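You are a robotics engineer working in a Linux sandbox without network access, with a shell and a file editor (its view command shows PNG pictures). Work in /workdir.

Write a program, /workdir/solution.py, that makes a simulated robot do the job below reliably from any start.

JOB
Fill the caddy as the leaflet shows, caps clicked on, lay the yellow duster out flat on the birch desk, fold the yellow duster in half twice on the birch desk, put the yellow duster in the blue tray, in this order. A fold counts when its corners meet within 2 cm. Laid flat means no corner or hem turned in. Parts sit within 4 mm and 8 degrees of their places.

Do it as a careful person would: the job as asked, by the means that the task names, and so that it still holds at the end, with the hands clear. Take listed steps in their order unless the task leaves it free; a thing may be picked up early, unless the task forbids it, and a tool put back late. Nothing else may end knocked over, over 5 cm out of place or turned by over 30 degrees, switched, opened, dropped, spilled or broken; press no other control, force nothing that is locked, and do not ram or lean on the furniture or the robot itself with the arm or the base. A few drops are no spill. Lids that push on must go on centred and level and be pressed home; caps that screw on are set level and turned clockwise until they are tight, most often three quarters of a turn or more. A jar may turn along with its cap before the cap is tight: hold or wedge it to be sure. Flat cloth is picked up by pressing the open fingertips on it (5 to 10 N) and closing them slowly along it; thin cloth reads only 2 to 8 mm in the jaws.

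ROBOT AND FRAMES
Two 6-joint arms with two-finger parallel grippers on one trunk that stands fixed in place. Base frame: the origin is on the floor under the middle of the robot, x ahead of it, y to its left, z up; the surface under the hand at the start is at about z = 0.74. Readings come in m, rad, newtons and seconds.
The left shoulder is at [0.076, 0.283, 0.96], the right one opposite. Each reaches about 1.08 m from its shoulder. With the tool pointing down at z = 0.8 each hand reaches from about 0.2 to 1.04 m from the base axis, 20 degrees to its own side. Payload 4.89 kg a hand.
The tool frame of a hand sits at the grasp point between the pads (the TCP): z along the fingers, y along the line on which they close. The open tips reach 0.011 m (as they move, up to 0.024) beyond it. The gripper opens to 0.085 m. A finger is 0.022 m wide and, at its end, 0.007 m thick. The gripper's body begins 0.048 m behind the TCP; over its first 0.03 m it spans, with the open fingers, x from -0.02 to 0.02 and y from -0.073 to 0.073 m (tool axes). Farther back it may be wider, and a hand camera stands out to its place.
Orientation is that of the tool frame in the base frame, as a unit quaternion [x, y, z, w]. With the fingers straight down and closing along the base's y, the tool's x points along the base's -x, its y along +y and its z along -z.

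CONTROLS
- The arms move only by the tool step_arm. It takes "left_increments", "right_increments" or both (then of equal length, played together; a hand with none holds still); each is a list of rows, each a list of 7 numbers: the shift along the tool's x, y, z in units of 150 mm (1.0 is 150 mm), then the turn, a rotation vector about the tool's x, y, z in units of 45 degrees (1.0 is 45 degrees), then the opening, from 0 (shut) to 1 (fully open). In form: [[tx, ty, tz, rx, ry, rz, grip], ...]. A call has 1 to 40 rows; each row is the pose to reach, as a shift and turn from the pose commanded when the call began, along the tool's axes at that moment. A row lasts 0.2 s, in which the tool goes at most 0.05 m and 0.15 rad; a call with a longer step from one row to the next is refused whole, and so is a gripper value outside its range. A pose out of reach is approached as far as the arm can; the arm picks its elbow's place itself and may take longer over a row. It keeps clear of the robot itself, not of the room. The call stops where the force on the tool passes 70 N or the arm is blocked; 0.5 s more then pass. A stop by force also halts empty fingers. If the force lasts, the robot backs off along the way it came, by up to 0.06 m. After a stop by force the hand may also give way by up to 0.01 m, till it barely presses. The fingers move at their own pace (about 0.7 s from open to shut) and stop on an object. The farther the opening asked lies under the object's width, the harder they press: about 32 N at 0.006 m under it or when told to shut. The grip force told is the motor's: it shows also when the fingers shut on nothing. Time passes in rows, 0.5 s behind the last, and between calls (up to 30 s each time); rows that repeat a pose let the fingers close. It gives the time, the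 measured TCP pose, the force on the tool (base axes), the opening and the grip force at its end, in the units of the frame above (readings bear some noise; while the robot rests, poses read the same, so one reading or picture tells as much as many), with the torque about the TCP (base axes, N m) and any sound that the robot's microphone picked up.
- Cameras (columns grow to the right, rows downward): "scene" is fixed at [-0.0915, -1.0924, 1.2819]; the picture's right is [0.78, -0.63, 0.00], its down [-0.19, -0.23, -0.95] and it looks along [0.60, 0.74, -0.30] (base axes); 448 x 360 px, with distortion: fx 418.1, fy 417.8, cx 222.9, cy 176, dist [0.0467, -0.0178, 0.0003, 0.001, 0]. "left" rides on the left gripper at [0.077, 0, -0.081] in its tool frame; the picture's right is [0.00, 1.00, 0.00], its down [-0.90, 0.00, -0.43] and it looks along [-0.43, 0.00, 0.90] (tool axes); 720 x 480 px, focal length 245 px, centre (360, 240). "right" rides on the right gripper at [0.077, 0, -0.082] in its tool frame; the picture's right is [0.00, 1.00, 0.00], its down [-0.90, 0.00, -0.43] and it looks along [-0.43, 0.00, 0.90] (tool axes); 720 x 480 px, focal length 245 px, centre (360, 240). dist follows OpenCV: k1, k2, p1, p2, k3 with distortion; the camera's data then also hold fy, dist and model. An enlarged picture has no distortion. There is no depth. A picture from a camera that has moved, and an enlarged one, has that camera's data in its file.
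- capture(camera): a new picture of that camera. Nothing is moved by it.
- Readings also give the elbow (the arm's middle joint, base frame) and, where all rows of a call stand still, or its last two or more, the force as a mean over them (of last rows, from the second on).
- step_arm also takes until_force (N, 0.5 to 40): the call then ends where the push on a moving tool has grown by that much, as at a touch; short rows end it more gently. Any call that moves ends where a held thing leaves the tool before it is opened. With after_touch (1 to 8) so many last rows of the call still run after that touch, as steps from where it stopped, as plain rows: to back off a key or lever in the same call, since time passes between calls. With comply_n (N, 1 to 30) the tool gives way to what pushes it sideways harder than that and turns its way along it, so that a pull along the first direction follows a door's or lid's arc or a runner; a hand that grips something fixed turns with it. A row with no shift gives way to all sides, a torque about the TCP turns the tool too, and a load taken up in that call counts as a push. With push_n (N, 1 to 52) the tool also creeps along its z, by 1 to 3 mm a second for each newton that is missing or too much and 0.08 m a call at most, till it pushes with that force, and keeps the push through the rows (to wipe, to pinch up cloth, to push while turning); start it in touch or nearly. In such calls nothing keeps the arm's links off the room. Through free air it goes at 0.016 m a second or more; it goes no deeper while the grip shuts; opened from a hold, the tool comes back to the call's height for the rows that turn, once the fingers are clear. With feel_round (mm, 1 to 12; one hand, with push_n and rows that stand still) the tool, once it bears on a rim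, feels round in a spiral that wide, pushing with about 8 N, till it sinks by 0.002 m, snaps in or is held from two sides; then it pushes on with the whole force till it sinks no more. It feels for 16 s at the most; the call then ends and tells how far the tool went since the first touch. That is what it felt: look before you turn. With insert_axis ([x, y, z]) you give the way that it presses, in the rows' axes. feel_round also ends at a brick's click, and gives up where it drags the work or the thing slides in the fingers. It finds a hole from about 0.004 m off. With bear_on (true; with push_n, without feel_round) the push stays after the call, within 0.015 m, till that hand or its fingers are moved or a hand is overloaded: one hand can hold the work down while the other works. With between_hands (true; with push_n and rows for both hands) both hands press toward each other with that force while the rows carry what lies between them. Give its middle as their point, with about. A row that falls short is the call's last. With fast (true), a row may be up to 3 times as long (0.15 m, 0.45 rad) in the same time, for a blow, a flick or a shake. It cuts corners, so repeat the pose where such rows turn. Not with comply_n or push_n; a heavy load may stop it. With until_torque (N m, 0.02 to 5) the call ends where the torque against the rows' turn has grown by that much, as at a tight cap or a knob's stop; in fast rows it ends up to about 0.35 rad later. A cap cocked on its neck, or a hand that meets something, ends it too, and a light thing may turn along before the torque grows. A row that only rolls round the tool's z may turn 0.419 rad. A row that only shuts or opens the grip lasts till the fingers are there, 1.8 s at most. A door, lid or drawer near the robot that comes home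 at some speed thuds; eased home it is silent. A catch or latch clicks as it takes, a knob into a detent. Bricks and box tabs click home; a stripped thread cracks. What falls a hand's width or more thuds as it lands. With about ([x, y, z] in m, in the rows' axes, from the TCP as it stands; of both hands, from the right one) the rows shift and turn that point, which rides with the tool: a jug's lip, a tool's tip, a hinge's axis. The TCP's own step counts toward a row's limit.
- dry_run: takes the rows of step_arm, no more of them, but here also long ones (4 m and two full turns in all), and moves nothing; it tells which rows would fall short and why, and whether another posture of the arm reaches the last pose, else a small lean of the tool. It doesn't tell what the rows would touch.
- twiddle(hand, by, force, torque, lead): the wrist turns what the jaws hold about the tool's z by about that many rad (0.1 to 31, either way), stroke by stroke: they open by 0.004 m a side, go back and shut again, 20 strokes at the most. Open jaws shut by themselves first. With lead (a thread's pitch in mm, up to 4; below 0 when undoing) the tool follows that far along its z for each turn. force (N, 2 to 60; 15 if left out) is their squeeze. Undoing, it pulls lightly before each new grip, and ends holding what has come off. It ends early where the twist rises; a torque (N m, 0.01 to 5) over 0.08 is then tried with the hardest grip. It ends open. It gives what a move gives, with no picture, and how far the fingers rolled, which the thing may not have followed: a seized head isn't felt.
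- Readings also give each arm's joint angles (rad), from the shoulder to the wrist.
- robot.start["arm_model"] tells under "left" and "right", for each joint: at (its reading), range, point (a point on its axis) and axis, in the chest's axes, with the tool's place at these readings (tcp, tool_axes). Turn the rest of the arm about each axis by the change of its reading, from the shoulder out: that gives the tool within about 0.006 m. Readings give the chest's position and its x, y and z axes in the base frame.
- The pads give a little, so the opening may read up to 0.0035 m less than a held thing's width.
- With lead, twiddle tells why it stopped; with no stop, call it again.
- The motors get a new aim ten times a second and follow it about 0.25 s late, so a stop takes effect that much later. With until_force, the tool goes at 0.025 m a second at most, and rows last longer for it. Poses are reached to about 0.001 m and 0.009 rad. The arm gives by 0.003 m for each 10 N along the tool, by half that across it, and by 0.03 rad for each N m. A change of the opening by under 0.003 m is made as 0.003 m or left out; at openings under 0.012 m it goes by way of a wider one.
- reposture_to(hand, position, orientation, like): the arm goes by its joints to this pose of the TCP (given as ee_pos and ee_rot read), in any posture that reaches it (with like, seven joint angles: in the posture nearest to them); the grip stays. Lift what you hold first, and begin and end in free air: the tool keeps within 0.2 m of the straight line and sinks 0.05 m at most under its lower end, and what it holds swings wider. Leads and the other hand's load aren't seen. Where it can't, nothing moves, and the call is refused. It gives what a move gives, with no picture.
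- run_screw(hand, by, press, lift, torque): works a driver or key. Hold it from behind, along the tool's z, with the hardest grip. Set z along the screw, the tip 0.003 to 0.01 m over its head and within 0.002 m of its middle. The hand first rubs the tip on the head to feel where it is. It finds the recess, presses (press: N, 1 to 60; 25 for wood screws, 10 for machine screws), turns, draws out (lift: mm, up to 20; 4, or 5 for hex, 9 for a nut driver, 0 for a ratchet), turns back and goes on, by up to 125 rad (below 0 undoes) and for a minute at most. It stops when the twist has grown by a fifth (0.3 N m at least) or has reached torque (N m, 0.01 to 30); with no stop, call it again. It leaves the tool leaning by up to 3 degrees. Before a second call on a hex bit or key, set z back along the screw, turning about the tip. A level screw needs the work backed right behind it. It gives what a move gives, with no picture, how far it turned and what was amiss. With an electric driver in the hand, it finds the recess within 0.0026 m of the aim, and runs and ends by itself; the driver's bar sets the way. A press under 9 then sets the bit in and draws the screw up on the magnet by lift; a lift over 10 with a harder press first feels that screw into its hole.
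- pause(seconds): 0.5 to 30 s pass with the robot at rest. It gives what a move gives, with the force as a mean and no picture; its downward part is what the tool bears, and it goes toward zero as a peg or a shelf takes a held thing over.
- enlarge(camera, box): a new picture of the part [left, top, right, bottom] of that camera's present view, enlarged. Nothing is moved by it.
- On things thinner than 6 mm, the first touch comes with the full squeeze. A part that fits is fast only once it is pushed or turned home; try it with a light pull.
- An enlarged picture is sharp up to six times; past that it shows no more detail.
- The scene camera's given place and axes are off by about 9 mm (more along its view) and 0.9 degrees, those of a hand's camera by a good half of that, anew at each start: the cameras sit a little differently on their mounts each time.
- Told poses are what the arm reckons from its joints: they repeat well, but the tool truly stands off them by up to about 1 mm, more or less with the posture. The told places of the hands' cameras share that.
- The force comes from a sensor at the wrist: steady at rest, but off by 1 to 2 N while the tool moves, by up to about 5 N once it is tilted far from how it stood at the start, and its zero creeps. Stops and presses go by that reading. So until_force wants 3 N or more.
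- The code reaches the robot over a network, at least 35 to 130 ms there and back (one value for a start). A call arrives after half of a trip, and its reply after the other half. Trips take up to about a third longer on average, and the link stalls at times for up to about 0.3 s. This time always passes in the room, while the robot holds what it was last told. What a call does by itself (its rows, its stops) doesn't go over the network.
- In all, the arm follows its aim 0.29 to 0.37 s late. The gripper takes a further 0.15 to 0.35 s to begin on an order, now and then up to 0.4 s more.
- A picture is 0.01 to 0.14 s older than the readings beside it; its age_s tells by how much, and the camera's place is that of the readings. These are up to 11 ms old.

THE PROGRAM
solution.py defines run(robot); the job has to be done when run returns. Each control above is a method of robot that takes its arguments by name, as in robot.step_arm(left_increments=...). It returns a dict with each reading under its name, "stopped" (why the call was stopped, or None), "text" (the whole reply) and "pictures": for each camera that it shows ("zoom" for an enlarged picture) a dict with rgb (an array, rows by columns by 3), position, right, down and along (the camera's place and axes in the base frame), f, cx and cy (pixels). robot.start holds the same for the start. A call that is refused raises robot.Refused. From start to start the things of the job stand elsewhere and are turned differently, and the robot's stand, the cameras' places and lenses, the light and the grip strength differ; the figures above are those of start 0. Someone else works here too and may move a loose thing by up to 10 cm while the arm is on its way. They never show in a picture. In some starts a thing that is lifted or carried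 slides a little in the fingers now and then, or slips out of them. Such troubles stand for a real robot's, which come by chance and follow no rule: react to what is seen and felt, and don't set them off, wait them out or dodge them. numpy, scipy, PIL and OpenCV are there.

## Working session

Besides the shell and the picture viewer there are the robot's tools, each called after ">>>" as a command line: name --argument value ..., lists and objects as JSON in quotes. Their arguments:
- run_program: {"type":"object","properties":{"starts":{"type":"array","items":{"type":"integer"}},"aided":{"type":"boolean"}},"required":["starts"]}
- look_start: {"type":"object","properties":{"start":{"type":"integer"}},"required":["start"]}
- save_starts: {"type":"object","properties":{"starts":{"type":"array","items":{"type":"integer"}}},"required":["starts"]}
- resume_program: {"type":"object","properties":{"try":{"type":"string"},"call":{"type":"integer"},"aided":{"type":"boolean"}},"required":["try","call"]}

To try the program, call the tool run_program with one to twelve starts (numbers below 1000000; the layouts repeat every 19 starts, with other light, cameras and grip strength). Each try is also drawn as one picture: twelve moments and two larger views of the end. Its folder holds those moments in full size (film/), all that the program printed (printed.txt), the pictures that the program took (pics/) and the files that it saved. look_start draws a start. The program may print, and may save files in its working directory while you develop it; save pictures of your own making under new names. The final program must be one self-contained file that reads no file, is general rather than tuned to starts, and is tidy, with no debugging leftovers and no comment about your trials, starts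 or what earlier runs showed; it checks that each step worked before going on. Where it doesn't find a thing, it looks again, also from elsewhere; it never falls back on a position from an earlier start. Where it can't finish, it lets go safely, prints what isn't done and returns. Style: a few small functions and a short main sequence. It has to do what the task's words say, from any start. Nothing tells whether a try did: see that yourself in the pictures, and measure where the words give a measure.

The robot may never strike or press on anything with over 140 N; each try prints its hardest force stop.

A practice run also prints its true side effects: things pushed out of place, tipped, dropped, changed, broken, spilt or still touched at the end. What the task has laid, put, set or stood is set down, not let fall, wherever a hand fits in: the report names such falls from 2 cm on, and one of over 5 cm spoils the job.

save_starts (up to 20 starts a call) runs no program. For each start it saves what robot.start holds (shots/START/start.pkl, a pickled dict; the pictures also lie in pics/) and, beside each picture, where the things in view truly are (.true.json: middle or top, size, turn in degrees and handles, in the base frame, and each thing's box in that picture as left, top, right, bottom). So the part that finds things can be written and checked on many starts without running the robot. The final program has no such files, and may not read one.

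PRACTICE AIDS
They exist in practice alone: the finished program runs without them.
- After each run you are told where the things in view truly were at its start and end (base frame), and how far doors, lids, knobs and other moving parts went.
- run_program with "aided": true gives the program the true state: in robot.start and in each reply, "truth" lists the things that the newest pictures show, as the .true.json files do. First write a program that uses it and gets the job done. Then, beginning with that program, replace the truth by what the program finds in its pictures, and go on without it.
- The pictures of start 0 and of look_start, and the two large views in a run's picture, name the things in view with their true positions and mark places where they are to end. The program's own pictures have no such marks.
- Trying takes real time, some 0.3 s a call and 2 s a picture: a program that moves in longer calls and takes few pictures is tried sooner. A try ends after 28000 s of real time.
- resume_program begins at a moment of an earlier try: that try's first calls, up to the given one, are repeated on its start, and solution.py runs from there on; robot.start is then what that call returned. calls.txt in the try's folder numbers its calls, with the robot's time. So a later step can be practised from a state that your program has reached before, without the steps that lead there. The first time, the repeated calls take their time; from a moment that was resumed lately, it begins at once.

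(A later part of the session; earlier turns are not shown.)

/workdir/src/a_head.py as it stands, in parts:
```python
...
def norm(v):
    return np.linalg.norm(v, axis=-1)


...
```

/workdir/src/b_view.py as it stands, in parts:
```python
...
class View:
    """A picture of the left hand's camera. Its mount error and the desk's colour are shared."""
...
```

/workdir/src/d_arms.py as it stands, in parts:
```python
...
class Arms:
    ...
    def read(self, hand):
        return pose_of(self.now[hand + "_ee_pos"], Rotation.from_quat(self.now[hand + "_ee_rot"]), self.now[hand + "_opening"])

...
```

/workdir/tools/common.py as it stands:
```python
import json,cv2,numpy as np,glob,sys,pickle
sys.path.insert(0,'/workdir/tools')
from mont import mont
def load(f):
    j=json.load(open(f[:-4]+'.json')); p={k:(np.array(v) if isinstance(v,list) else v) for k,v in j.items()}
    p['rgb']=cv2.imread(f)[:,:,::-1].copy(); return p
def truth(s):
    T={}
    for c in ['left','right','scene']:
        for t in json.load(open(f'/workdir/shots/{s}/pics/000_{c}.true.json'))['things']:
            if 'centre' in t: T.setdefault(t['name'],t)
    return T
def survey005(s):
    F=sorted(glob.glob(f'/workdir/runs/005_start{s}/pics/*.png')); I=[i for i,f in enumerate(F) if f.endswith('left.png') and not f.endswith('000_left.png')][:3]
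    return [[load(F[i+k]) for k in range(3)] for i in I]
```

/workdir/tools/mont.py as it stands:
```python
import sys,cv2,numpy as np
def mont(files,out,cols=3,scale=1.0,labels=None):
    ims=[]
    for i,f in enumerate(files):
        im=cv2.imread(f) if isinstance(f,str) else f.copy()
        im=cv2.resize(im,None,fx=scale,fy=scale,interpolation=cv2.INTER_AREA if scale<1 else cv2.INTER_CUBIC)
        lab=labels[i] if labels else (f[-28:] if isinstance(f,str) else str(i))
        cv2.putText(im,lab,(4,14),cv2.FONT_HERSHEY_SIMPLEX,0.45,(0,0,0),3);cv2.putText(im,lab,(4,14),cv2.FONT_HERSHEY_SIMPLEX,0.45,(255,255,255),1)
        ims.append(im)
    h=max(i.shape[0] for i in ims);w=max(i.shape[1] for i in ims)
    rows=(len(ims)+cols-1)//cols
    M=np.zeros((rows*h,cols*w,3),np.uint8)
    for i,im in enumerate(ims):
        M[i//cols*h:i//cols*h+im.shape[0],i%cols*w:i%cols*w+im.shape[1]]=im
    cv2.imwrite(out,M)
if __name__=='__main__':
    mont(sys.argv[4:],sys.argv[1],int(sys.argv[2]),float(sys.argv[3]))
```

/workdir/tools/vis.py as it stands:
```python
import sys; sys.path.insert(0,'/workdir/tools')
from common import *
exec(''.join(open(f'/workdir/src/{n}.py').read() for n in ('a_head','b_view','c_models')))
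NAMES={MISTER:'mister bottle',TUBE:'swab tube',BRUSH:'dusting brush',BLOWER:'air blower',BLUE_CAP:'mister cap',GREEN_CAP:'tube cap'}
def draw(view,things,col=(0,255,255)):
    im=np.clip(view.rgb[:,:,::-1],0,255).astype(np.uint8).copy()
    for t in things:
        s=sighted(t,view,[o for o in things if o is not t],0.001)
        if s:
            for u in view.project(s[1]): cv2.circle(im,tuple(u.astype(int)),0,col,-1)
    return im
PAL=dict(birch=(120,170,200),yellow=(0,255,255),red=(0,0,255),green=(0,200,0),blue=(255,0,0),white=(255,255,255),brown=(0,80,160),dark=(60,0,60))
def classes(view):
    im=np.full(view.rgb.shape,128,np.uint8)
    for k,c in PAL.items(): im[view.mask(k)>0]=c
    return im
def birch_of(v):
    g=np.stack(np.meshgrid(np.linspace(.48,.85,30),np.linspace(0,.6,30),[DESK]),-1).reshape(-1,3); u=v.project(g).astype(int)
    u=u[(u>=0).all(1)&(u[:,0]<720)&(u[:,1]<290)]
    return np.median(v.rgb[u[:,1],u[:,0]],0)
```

View /workdir/view/m.png

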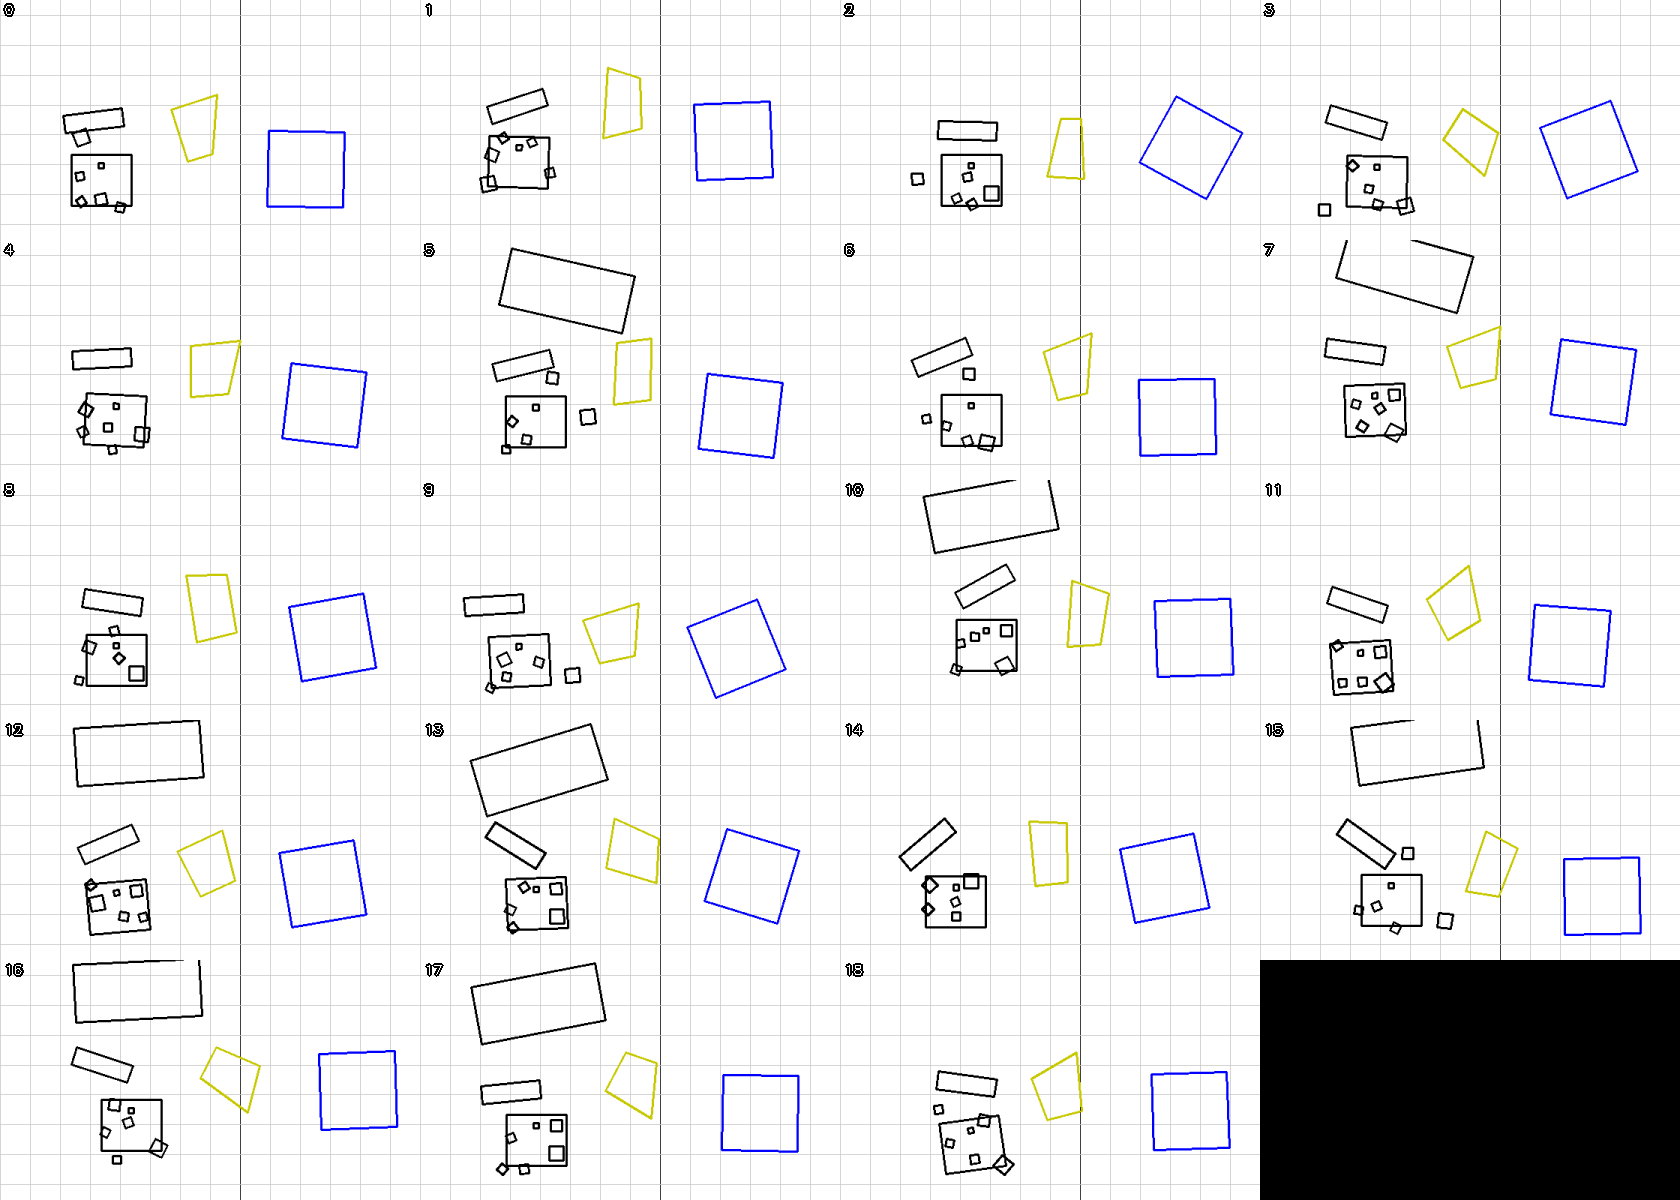

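```bash
cd /workdir && grep -h "^PINCH" runs/009_start*/log.txt | python3 -c "
import sys,collections
c=collections.defaultdict(list)
for l in sys.stdin:
    _,a,r=l.split(' ',2); r=eval(r)
    for h,o,g in r: c[(a,len(r),o)].append(round(g))
for k in sorted(c): print(k,len(c[k]),sorted(c[k]))
"; grep -h "^HANG" runs/009_start*/log.txt | cut -c1-260 | awk 'NR%3==0'; cat runs/009_start0/printed.txt | head -30
```

```text
('0', 1, 0.0) 1 [21]
('0', 1, 0.0017) 1 [34]
('0', 1, 0.002) 1 [34]
('0', 1, 0.0023) 1 [29]
('0', 1, 0.0024) 1 [30]
('0', 1, 0.0031) 1 [2]
('0', 1, 0.0035) 1 [38]
('0', 1, 0.0036) 2 [24, 36]
('0', 1, 0.004) 1 [35]
('0', 1, 0.0043) 1 [5]
('0', 1, 0.0053) 1 [3]
('0', 1, 0.006) 1 [6]
('0', 2, 0.0) 36 [0, 0, 0, 0, 0, 0, 0, 1, 2, 3, 3, 4, 5, 5, 5, 6, 6, 9, 9, 10, 10, 11, 12, 12, 12, 17, 17, 18, 19, 19, 19, 21, 26, 28, 28, 29]
('0', 2, 0.0004) 1 [0]
('0', 2, 0.0012) 4 [10, 17, 20, 21]
('0', 2, 0.0016) 2 [19, 21]
('0', 2, 0.0017) 1 [31]
('0', 2, 0.0019) 2 [3, 29]
('0', 2, 0.002) 19 [5, 12, 14, 17, 18, 19, 22, 22, 25, 25, 25, 28, 29, 29, 30, 30, 32, 34, 35]
('0', 2, 0.0023) 9 [4, 5, 13, 18, 20, 21, 24, 25, 25]
('0', 2, 0.0024) 23 [4, 6, 6, 7, 8, 8, 9, 9, 9, 10, 10, 13, 13, 13, 14, 14, 15, 16, 16, 18, 20, 20, 24]
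('0', 2, 0.0025) 5 [8, 8, 14, 17, 38]
('0', 2, 0.0026) 1 [7]
('0', 2, 0.0027) 4 [6, 14, 35, 38]
('0', 2, 0.0028) 1 [6]
('0', 2, 0.0029) 1 [22]
('0', 2, 0.0032) 1 [27]
('0', 2, 0.0036) 2 [10, 35]
('0', 2, 0.004) 2 [20, 35]
('0', 2, 0.0041) 2 [2, 4]
('0', 2, 0.0087) 1 [25]
('0', 2, 0.0093) 1 [23]
('1', 1, 0.0) 1 [0]
('1', 1, 0.0019) 4 [16, 23, 28, 29]
('1', 1, 0.002) 8 [23, 33, 33, 33, 34, 35, 35, 37]
('1', 1, 0.0023) 7 [7, 8, 9, 9, 14, 34, 34]
('1', 1, 0.0024) 10 [7, 8, 14, 23, 23, 24, 24, 30, 30, 33]
('1', 1, 0.0025) 3 [10, 11, 12]
('1', 1, 0.0027) 1 [4]
('1', 1, 0.0028) 2 [4, 5]
('1', 1, 0.0029) 2 [2, 3]
('1', 1, 0.0035) 1 [37]
('1', 1, 0.0036) 1 [4]
('1', 1, 0.004) 1 [8]
('1', 1, 0.0048) 1 [3]
('2', 1, 0.0032) 1 [35]
HANG hem 0.281 [(0.0019, 27.6, [1.0, -0.7, -0.5]), (0.0024, 20.0, [0.5, -0.5, 0.3])] [[0.385, -0.054, 0.807], [0.346, -0.009, 1.103], [0.331, 0.272, 1.108], [0.345, 0.284, 0.792]]
HANG part 0.278 [(0.0036, 9.6, [0.2, 0.4, -0.9]), (0.0026, 6.7, [1.6, -0.4, -0.2])] [[0.339, -0.009, 1.073], [0.366, 0.309, 1.117], [0.263, 0.28, 0.844], [0.379, -0.026, 0.839]]
HANG hem 0.296 [(0.002, 14.1, [0.1, -0.4, -0.9]), (0.0023, 23.3, [0.9, -0.5, -0.2])] [[0.339, -0.06, 1.126], [0.333, 0.269, 1.123], [0.288, 0.254, 0.789], [0.365, -0.074, 0.808]]
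HANG hem 0.275 [(0.0025, 10.0, [-1.0, -0.3, 0.3]), (0.002, 28.4, [-0.1, 0.6, 0.5])] [[0.361, -0.234, 0.809], [0.347, -0.173, 1.095], [0.328, 0.11, 1.107], [0.276, 0.103, 0.792]]
HANG hem 0.28 [(0.0025, 11.1, [-0.5, -0.2, 0.0]), (0.0025, 14.2, [-0.6, -0.1, 1.4])] [[0.386, -0.192, 0.817], [0.347, -0.176, 1.095], [0.347, 0.112, 1.11], [0.38, 0.136, 0.805]]
HANG hem 0.279 [(0.0024, 24.1, [-0.3, -0.1, -0.2]), (0.002, 23.0, [0.3, 0.0, -0.1])] [[0.331, -0.05, 1.102], [0.343, 0.229, 1.105], [0.345, 0.283, 0.805], [0.335, -0.045, 0.785]]
HANG part 0.257 [(0.002, 4.7, [0.2, -0.5, -0.3]), (0.0027, 37.6, [-0.4, 0.0, -0.5])] [[0.352, 0.14, 1.156], [0.36, -0.114, 1.122], [0.271, -0.153, 0.943], [0.338, -0.119, 1.03]]
HANG hem 0.287 [(0.002, 37.3, [0.2, 0.0, 0.4]), (0.0025, 7.1, [0.2, 0.4, -0.2])] [[0.347, 0.098, 1.108], [0.343, -0.199, 1.099], [0.381, -0.209, 0.796], [0.373, 0.13, 0.816]]
HANG hem 0.279 [(0.002, 34.6, [0.6, -0.5, -0.8]), (0.002, 24.8, [0.1, 1.0, 0.1])] [[0.371, -0.122, 0.804], [0.347, -0.097, 1.096], [0.344, 0.204, 1.108], [0.356, 0.219, 0.82]]
HANG any 0.407 [(0.0032, 7.2, [0.1, -2.3, -0.3]), (0.002, 32.6, [0.0, 1.7, -0.2])] [[0.369, 0.227, 1.115], [0.341, -0.036, 1.096], [0.365, -0.137, 1.111], [0.356, 0.133, 0.926]]
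HANG hem 0.281 [(0.0024, 9.1, [0.1, 0.1, -0.2]), (0.002, 32.8, [0.6, -0.4, -0.2])] [[0.389, 0.219, 0.808], [0.354, -0.116, 0.8], [0.348, -0.096, 1.103], [0.344, 0.197, 1.102]]
HANG any 0.287 [(0.0024, 15.2, [0.5, -1.5, 0.0]), (0.0029, 22.6, [-0.5, 2.1, 0.6])] [[0.342, -0.11, 1.097], [0.316, -0.099, 0.864], [0.37, 0.216, 0.805], [0.338, 0.212, 1.099]]
HANG hem 0.283 [(0.0029, 2.6, [1.1, -0.5, 0.2]), (0.0024, 8.7, [0.1, 0.4, -0.1])] [[0.353, -0.069, 0.802], [0.346, -0.045, 1.095], [0.348, 0.248, 1.111], [0.354, 0.27, 0.821]]
HANG part 0.152 [(0.002, 31.3, [0.4, 0.1, -0.8]), (0.004, 21.1, [-0.2, 0.1, 0.6])] [[0.381, 0.144, 0.808], [0.34, -0.105, 0.79], [0.355, 0.045, 1.036], [0.34, 0.126, 1.1]]
HANG any 0.316 [(0.0016, 18.3, [-0.3, -0.5, -0.7]), (0.0023, 8.4, [0.0, 0.7, -0.2])] [[0.274, 0.233, 1.103], [0.379, 0.156, 0.937], [0.353, -0.103, 1.109], [0.352, 0.044, 0.841]]
HANG hem 0.283 [(0.002, 16.9, [0.2, 0.5, 0.0]), (0.0023, 14.6, [0.7, 0.1, -0.3])] [[0.359, 0.187, 0.804], [0.348, -0.154, 0.812], [0.348, -0.13, 1.109], [0.345, 0.165, 1.097]]
HANG any 0.274 [(0.0029, 2.8, [-0.3, -1.4, -0.2]), (0.0023, 26.1, [0.0, 1.6, 0.4])] [[0.342, -0.169, 0.883], [0.352, -0.215, 1.098], [0.351, 0.078, 1.11], [0.325, 0.044, 0.816]]
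HANG hem 0.285 [(0.0023, 18.1, [0.4, 0.8, 0.0]), (0.0023, 8.7, [0.4, -0.3, -0.6])] [[0.351, -0.163, 1.112], [0.346, -0.17, 0.793], [0.422, 0.163, 0.802], [0.349, 0.136, 1.103]]
HANG hem 0.283 [(0.0024, 9.0, [0.2, 0.3, -0.4]), (0.0024, 29.9, [0.1, -1.4, 0.5])] [[0.347, -0.087, 1.109], [0.358, -0.115, 0.822], [0.361, 0.23, 0.809], [0.348, 0.207, 1.096]]
```

```bash
cd /workdir && cat > /tmp/a.py <<'E'
exec(open('/workdir/tools/vis.py').read())
ims=[]
for s in (2,3,6,7):
    View.mount,View.birch,mid=pickle.load(open(f'/workdir/runs/009_start{s}/calib.pkl','rb'))
    F=[f for f in sorted(glob.glob(f'/workdir/runs/009_start{s}/pics/*left.png')) if '000_' not in f]
    v=View(load(F[0])); ims+=[draw(v,[]),classes(v)]
mont(ims,'/workdir/view/m.png',4,0.6)
E
python3 /tmp/a.py
```

```text
(no output)
```

View /workdir/view/m.png

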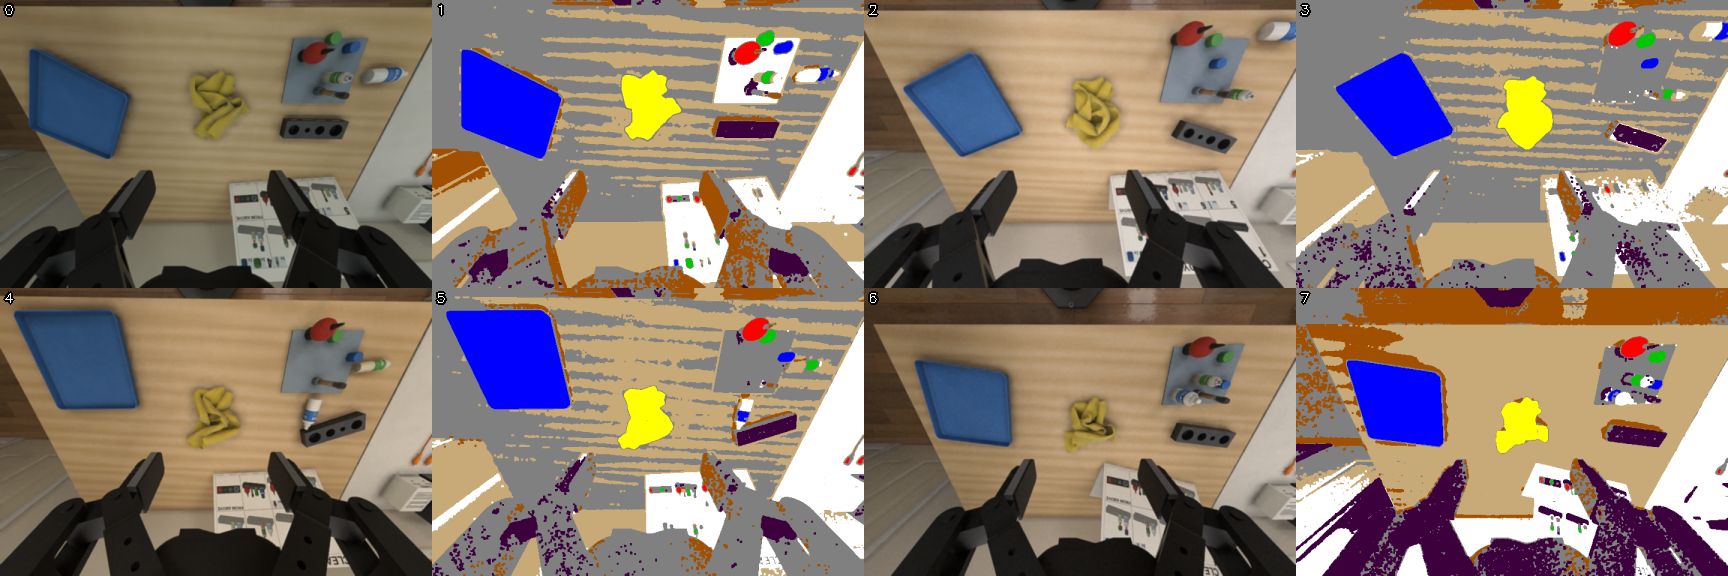

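```bash
cd /workdir && python3 - <<'E'
import sys,glob,cv2; sys.path.insert(0,'tools')
from mont import mont
F=sorted(glob.glob('runs/009_start0/film/*'))
print(cv2.imread(F[1]).shape)
mont([cv2.imread(F[k]) for k in (1,2,5,7)],'view/m.png',2,1.3)
E
sed -n '/^LOOK 1/,/^LOOK 2/p' runs/009_start7/log.txt | grep -v "  #" | cut -c1-200
```

```text
(400, 640, 3)
LOOK 1 call 40 area 0.472 (0.46, 0.763, [[0.542, -0.119, 0.747], [0.463, -0.106, 0.743], [0.681, -0.01, 0.741], [0.74, 0.021, 0.753]]) [([0.462, -0.106], 92, (0.96)), ([0.543, -0.119], 111, (0.01)), (
  pair 1.64 any [0.48, -0.086] [0.707, -0.063] False
  pair 1.64 any [0.48, -0.086] [0.79, 0.11] True
PINCH 0 [('l', 0.0023, 4.7), ('r', 0.0023, 12.6)]
HANG any 0.422 [(0.0023, 4.7, [-0.2, -1.7, -0.2]), (0.0023, 12.5, [0.5, 2.6, -0.3])] [[0.398, -0.092, 1.044], [0.356, -0.2, 1.098], [0.366, 0.073, 0.95], [0.379, 0.228, 1.036]]
LOOK 2 call 50 area 0.335 (0.33, 0.776, [[0.701, -0.17, 0.741], [0.702, -0.25, 0.745], [0.652, 0.026, 0.741], [0.806, 0.135, 0.741]]) [([0.702, -0.25], 109, (0.06)), ([0.763, -0.211], 112, (0.01)), ([
```

View /workdir/view/m.png

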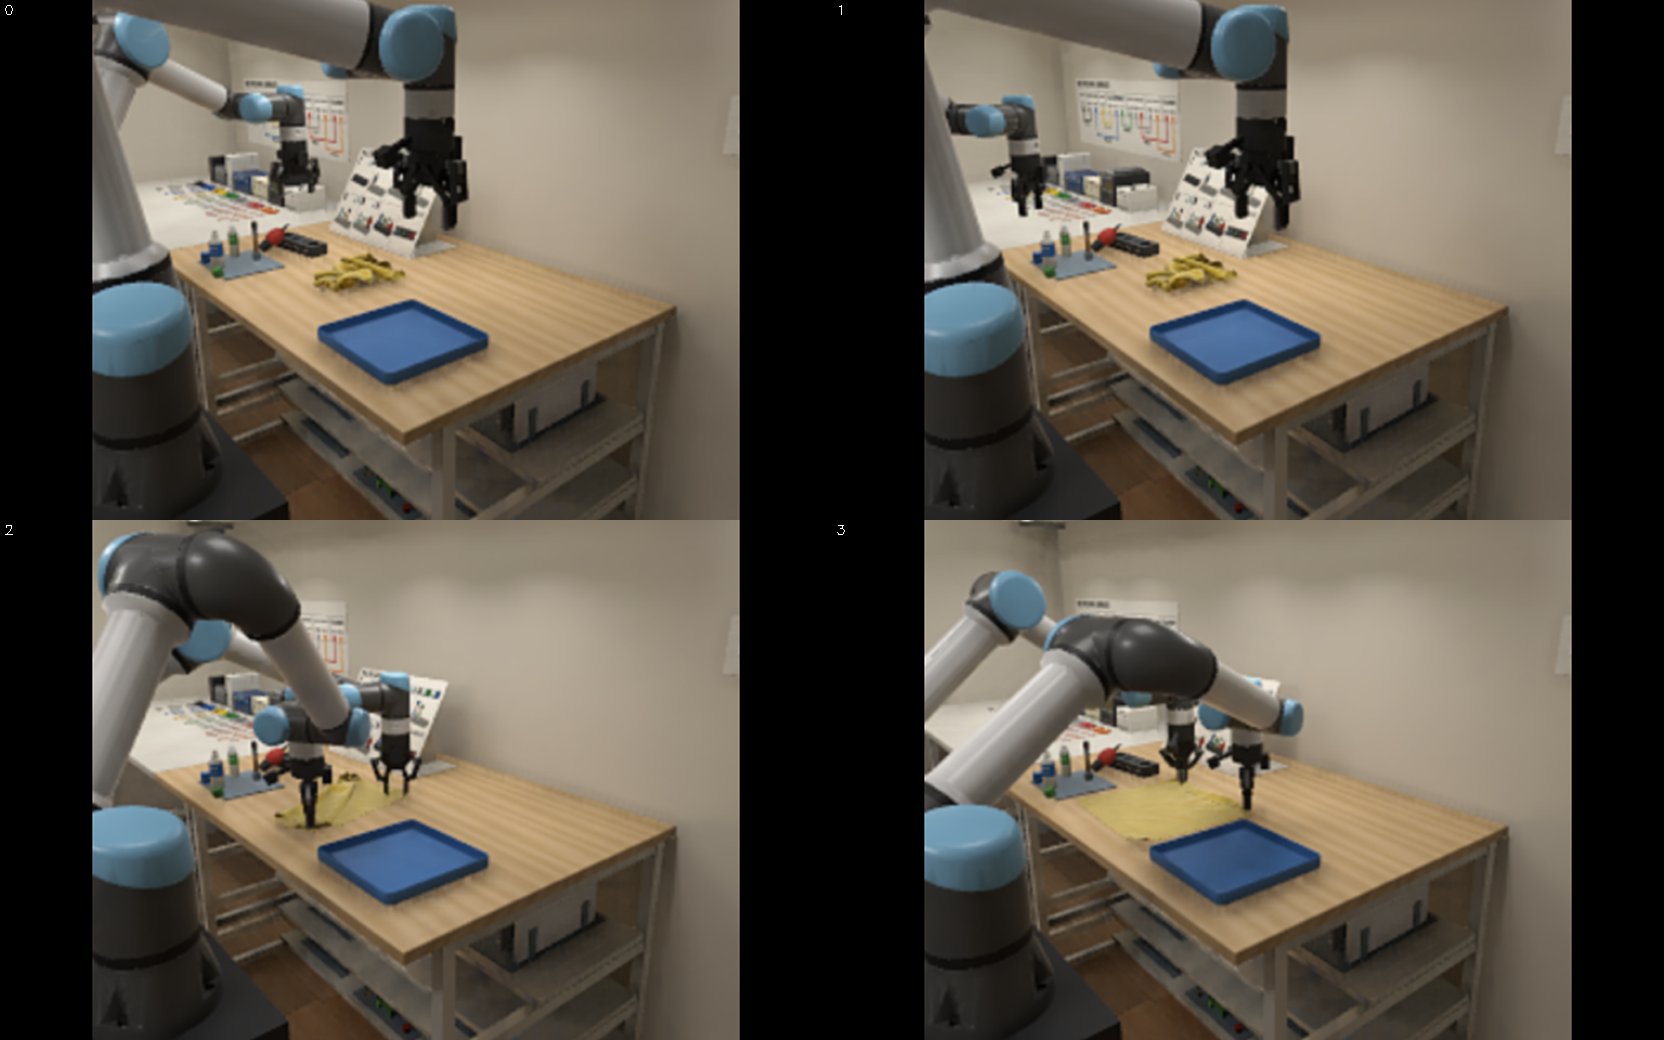

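```bash
cd /workdir && for s in 0 1 2 3 4 6 7 8 10 12 16 17; do grep -h "^LOOK" runs/009_start$s/log.txt | python3 -c "
import sys,re,numpy as np
L=[]
for l in sys.stdin:
    m=re.search(r'(\[\[.*?\]\])\)',l)
    if m:
        c=np.array(eval(m.group(1))); L+=list(np.linalg.norm(c-np.roll(c,1,0),axis=1))
print($s,np.round(sorted(L)[-5:],3))"; done; python3 -c "
import pickle;print(pickle.load(open('runs/009_start0/calib.pkl','rb')))"; sed -n 48,54p runs/009_start0/calls.txt | cut -c1-200
```

```text
0 [0.351 0.351 0.352 0.352 0.353]
1 [0.351 0.351 0.353 0.356 0.356]
2 [0.343 0.349 0.35  0.352 0.356]
3 [0.339 0.345 0.348 0.35  0.355]
4 [0.288 0.292 0.344 0.347 0.349]
6 [0.343 0.347 0.349 0.351 0.351]
7 [0.338 0.341 0.341 0.346 0.352]
8 [0.346 0.349 0.349 0.351 0.356]
10 [0.343 0.348 0.349 0.354 0.356]
12 [0.341 0.346 0.347 0.348 0.355]
16 [0.338 0.341 0.347 0.35  0.355]
17 [0.344 0.347 0.347 0.348 0.351]
(array([ 0.0050327 , -0.00147472, -0.0027848 , -0.00075358, -0.00411312,
       -0.00238079]), array([175.00337 , 155.45332 , 122.403915], dtype=float32), array([0.64 , 0.135, 0.74 ]))
48 96.3 s step_arm
49 100.0 s step_arm
50 102.4 s step_arm
51 105.2 s step_arm
52 105.3 s enlarge
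53 108.5 s step_arm
54 110.8 s step_arm
```

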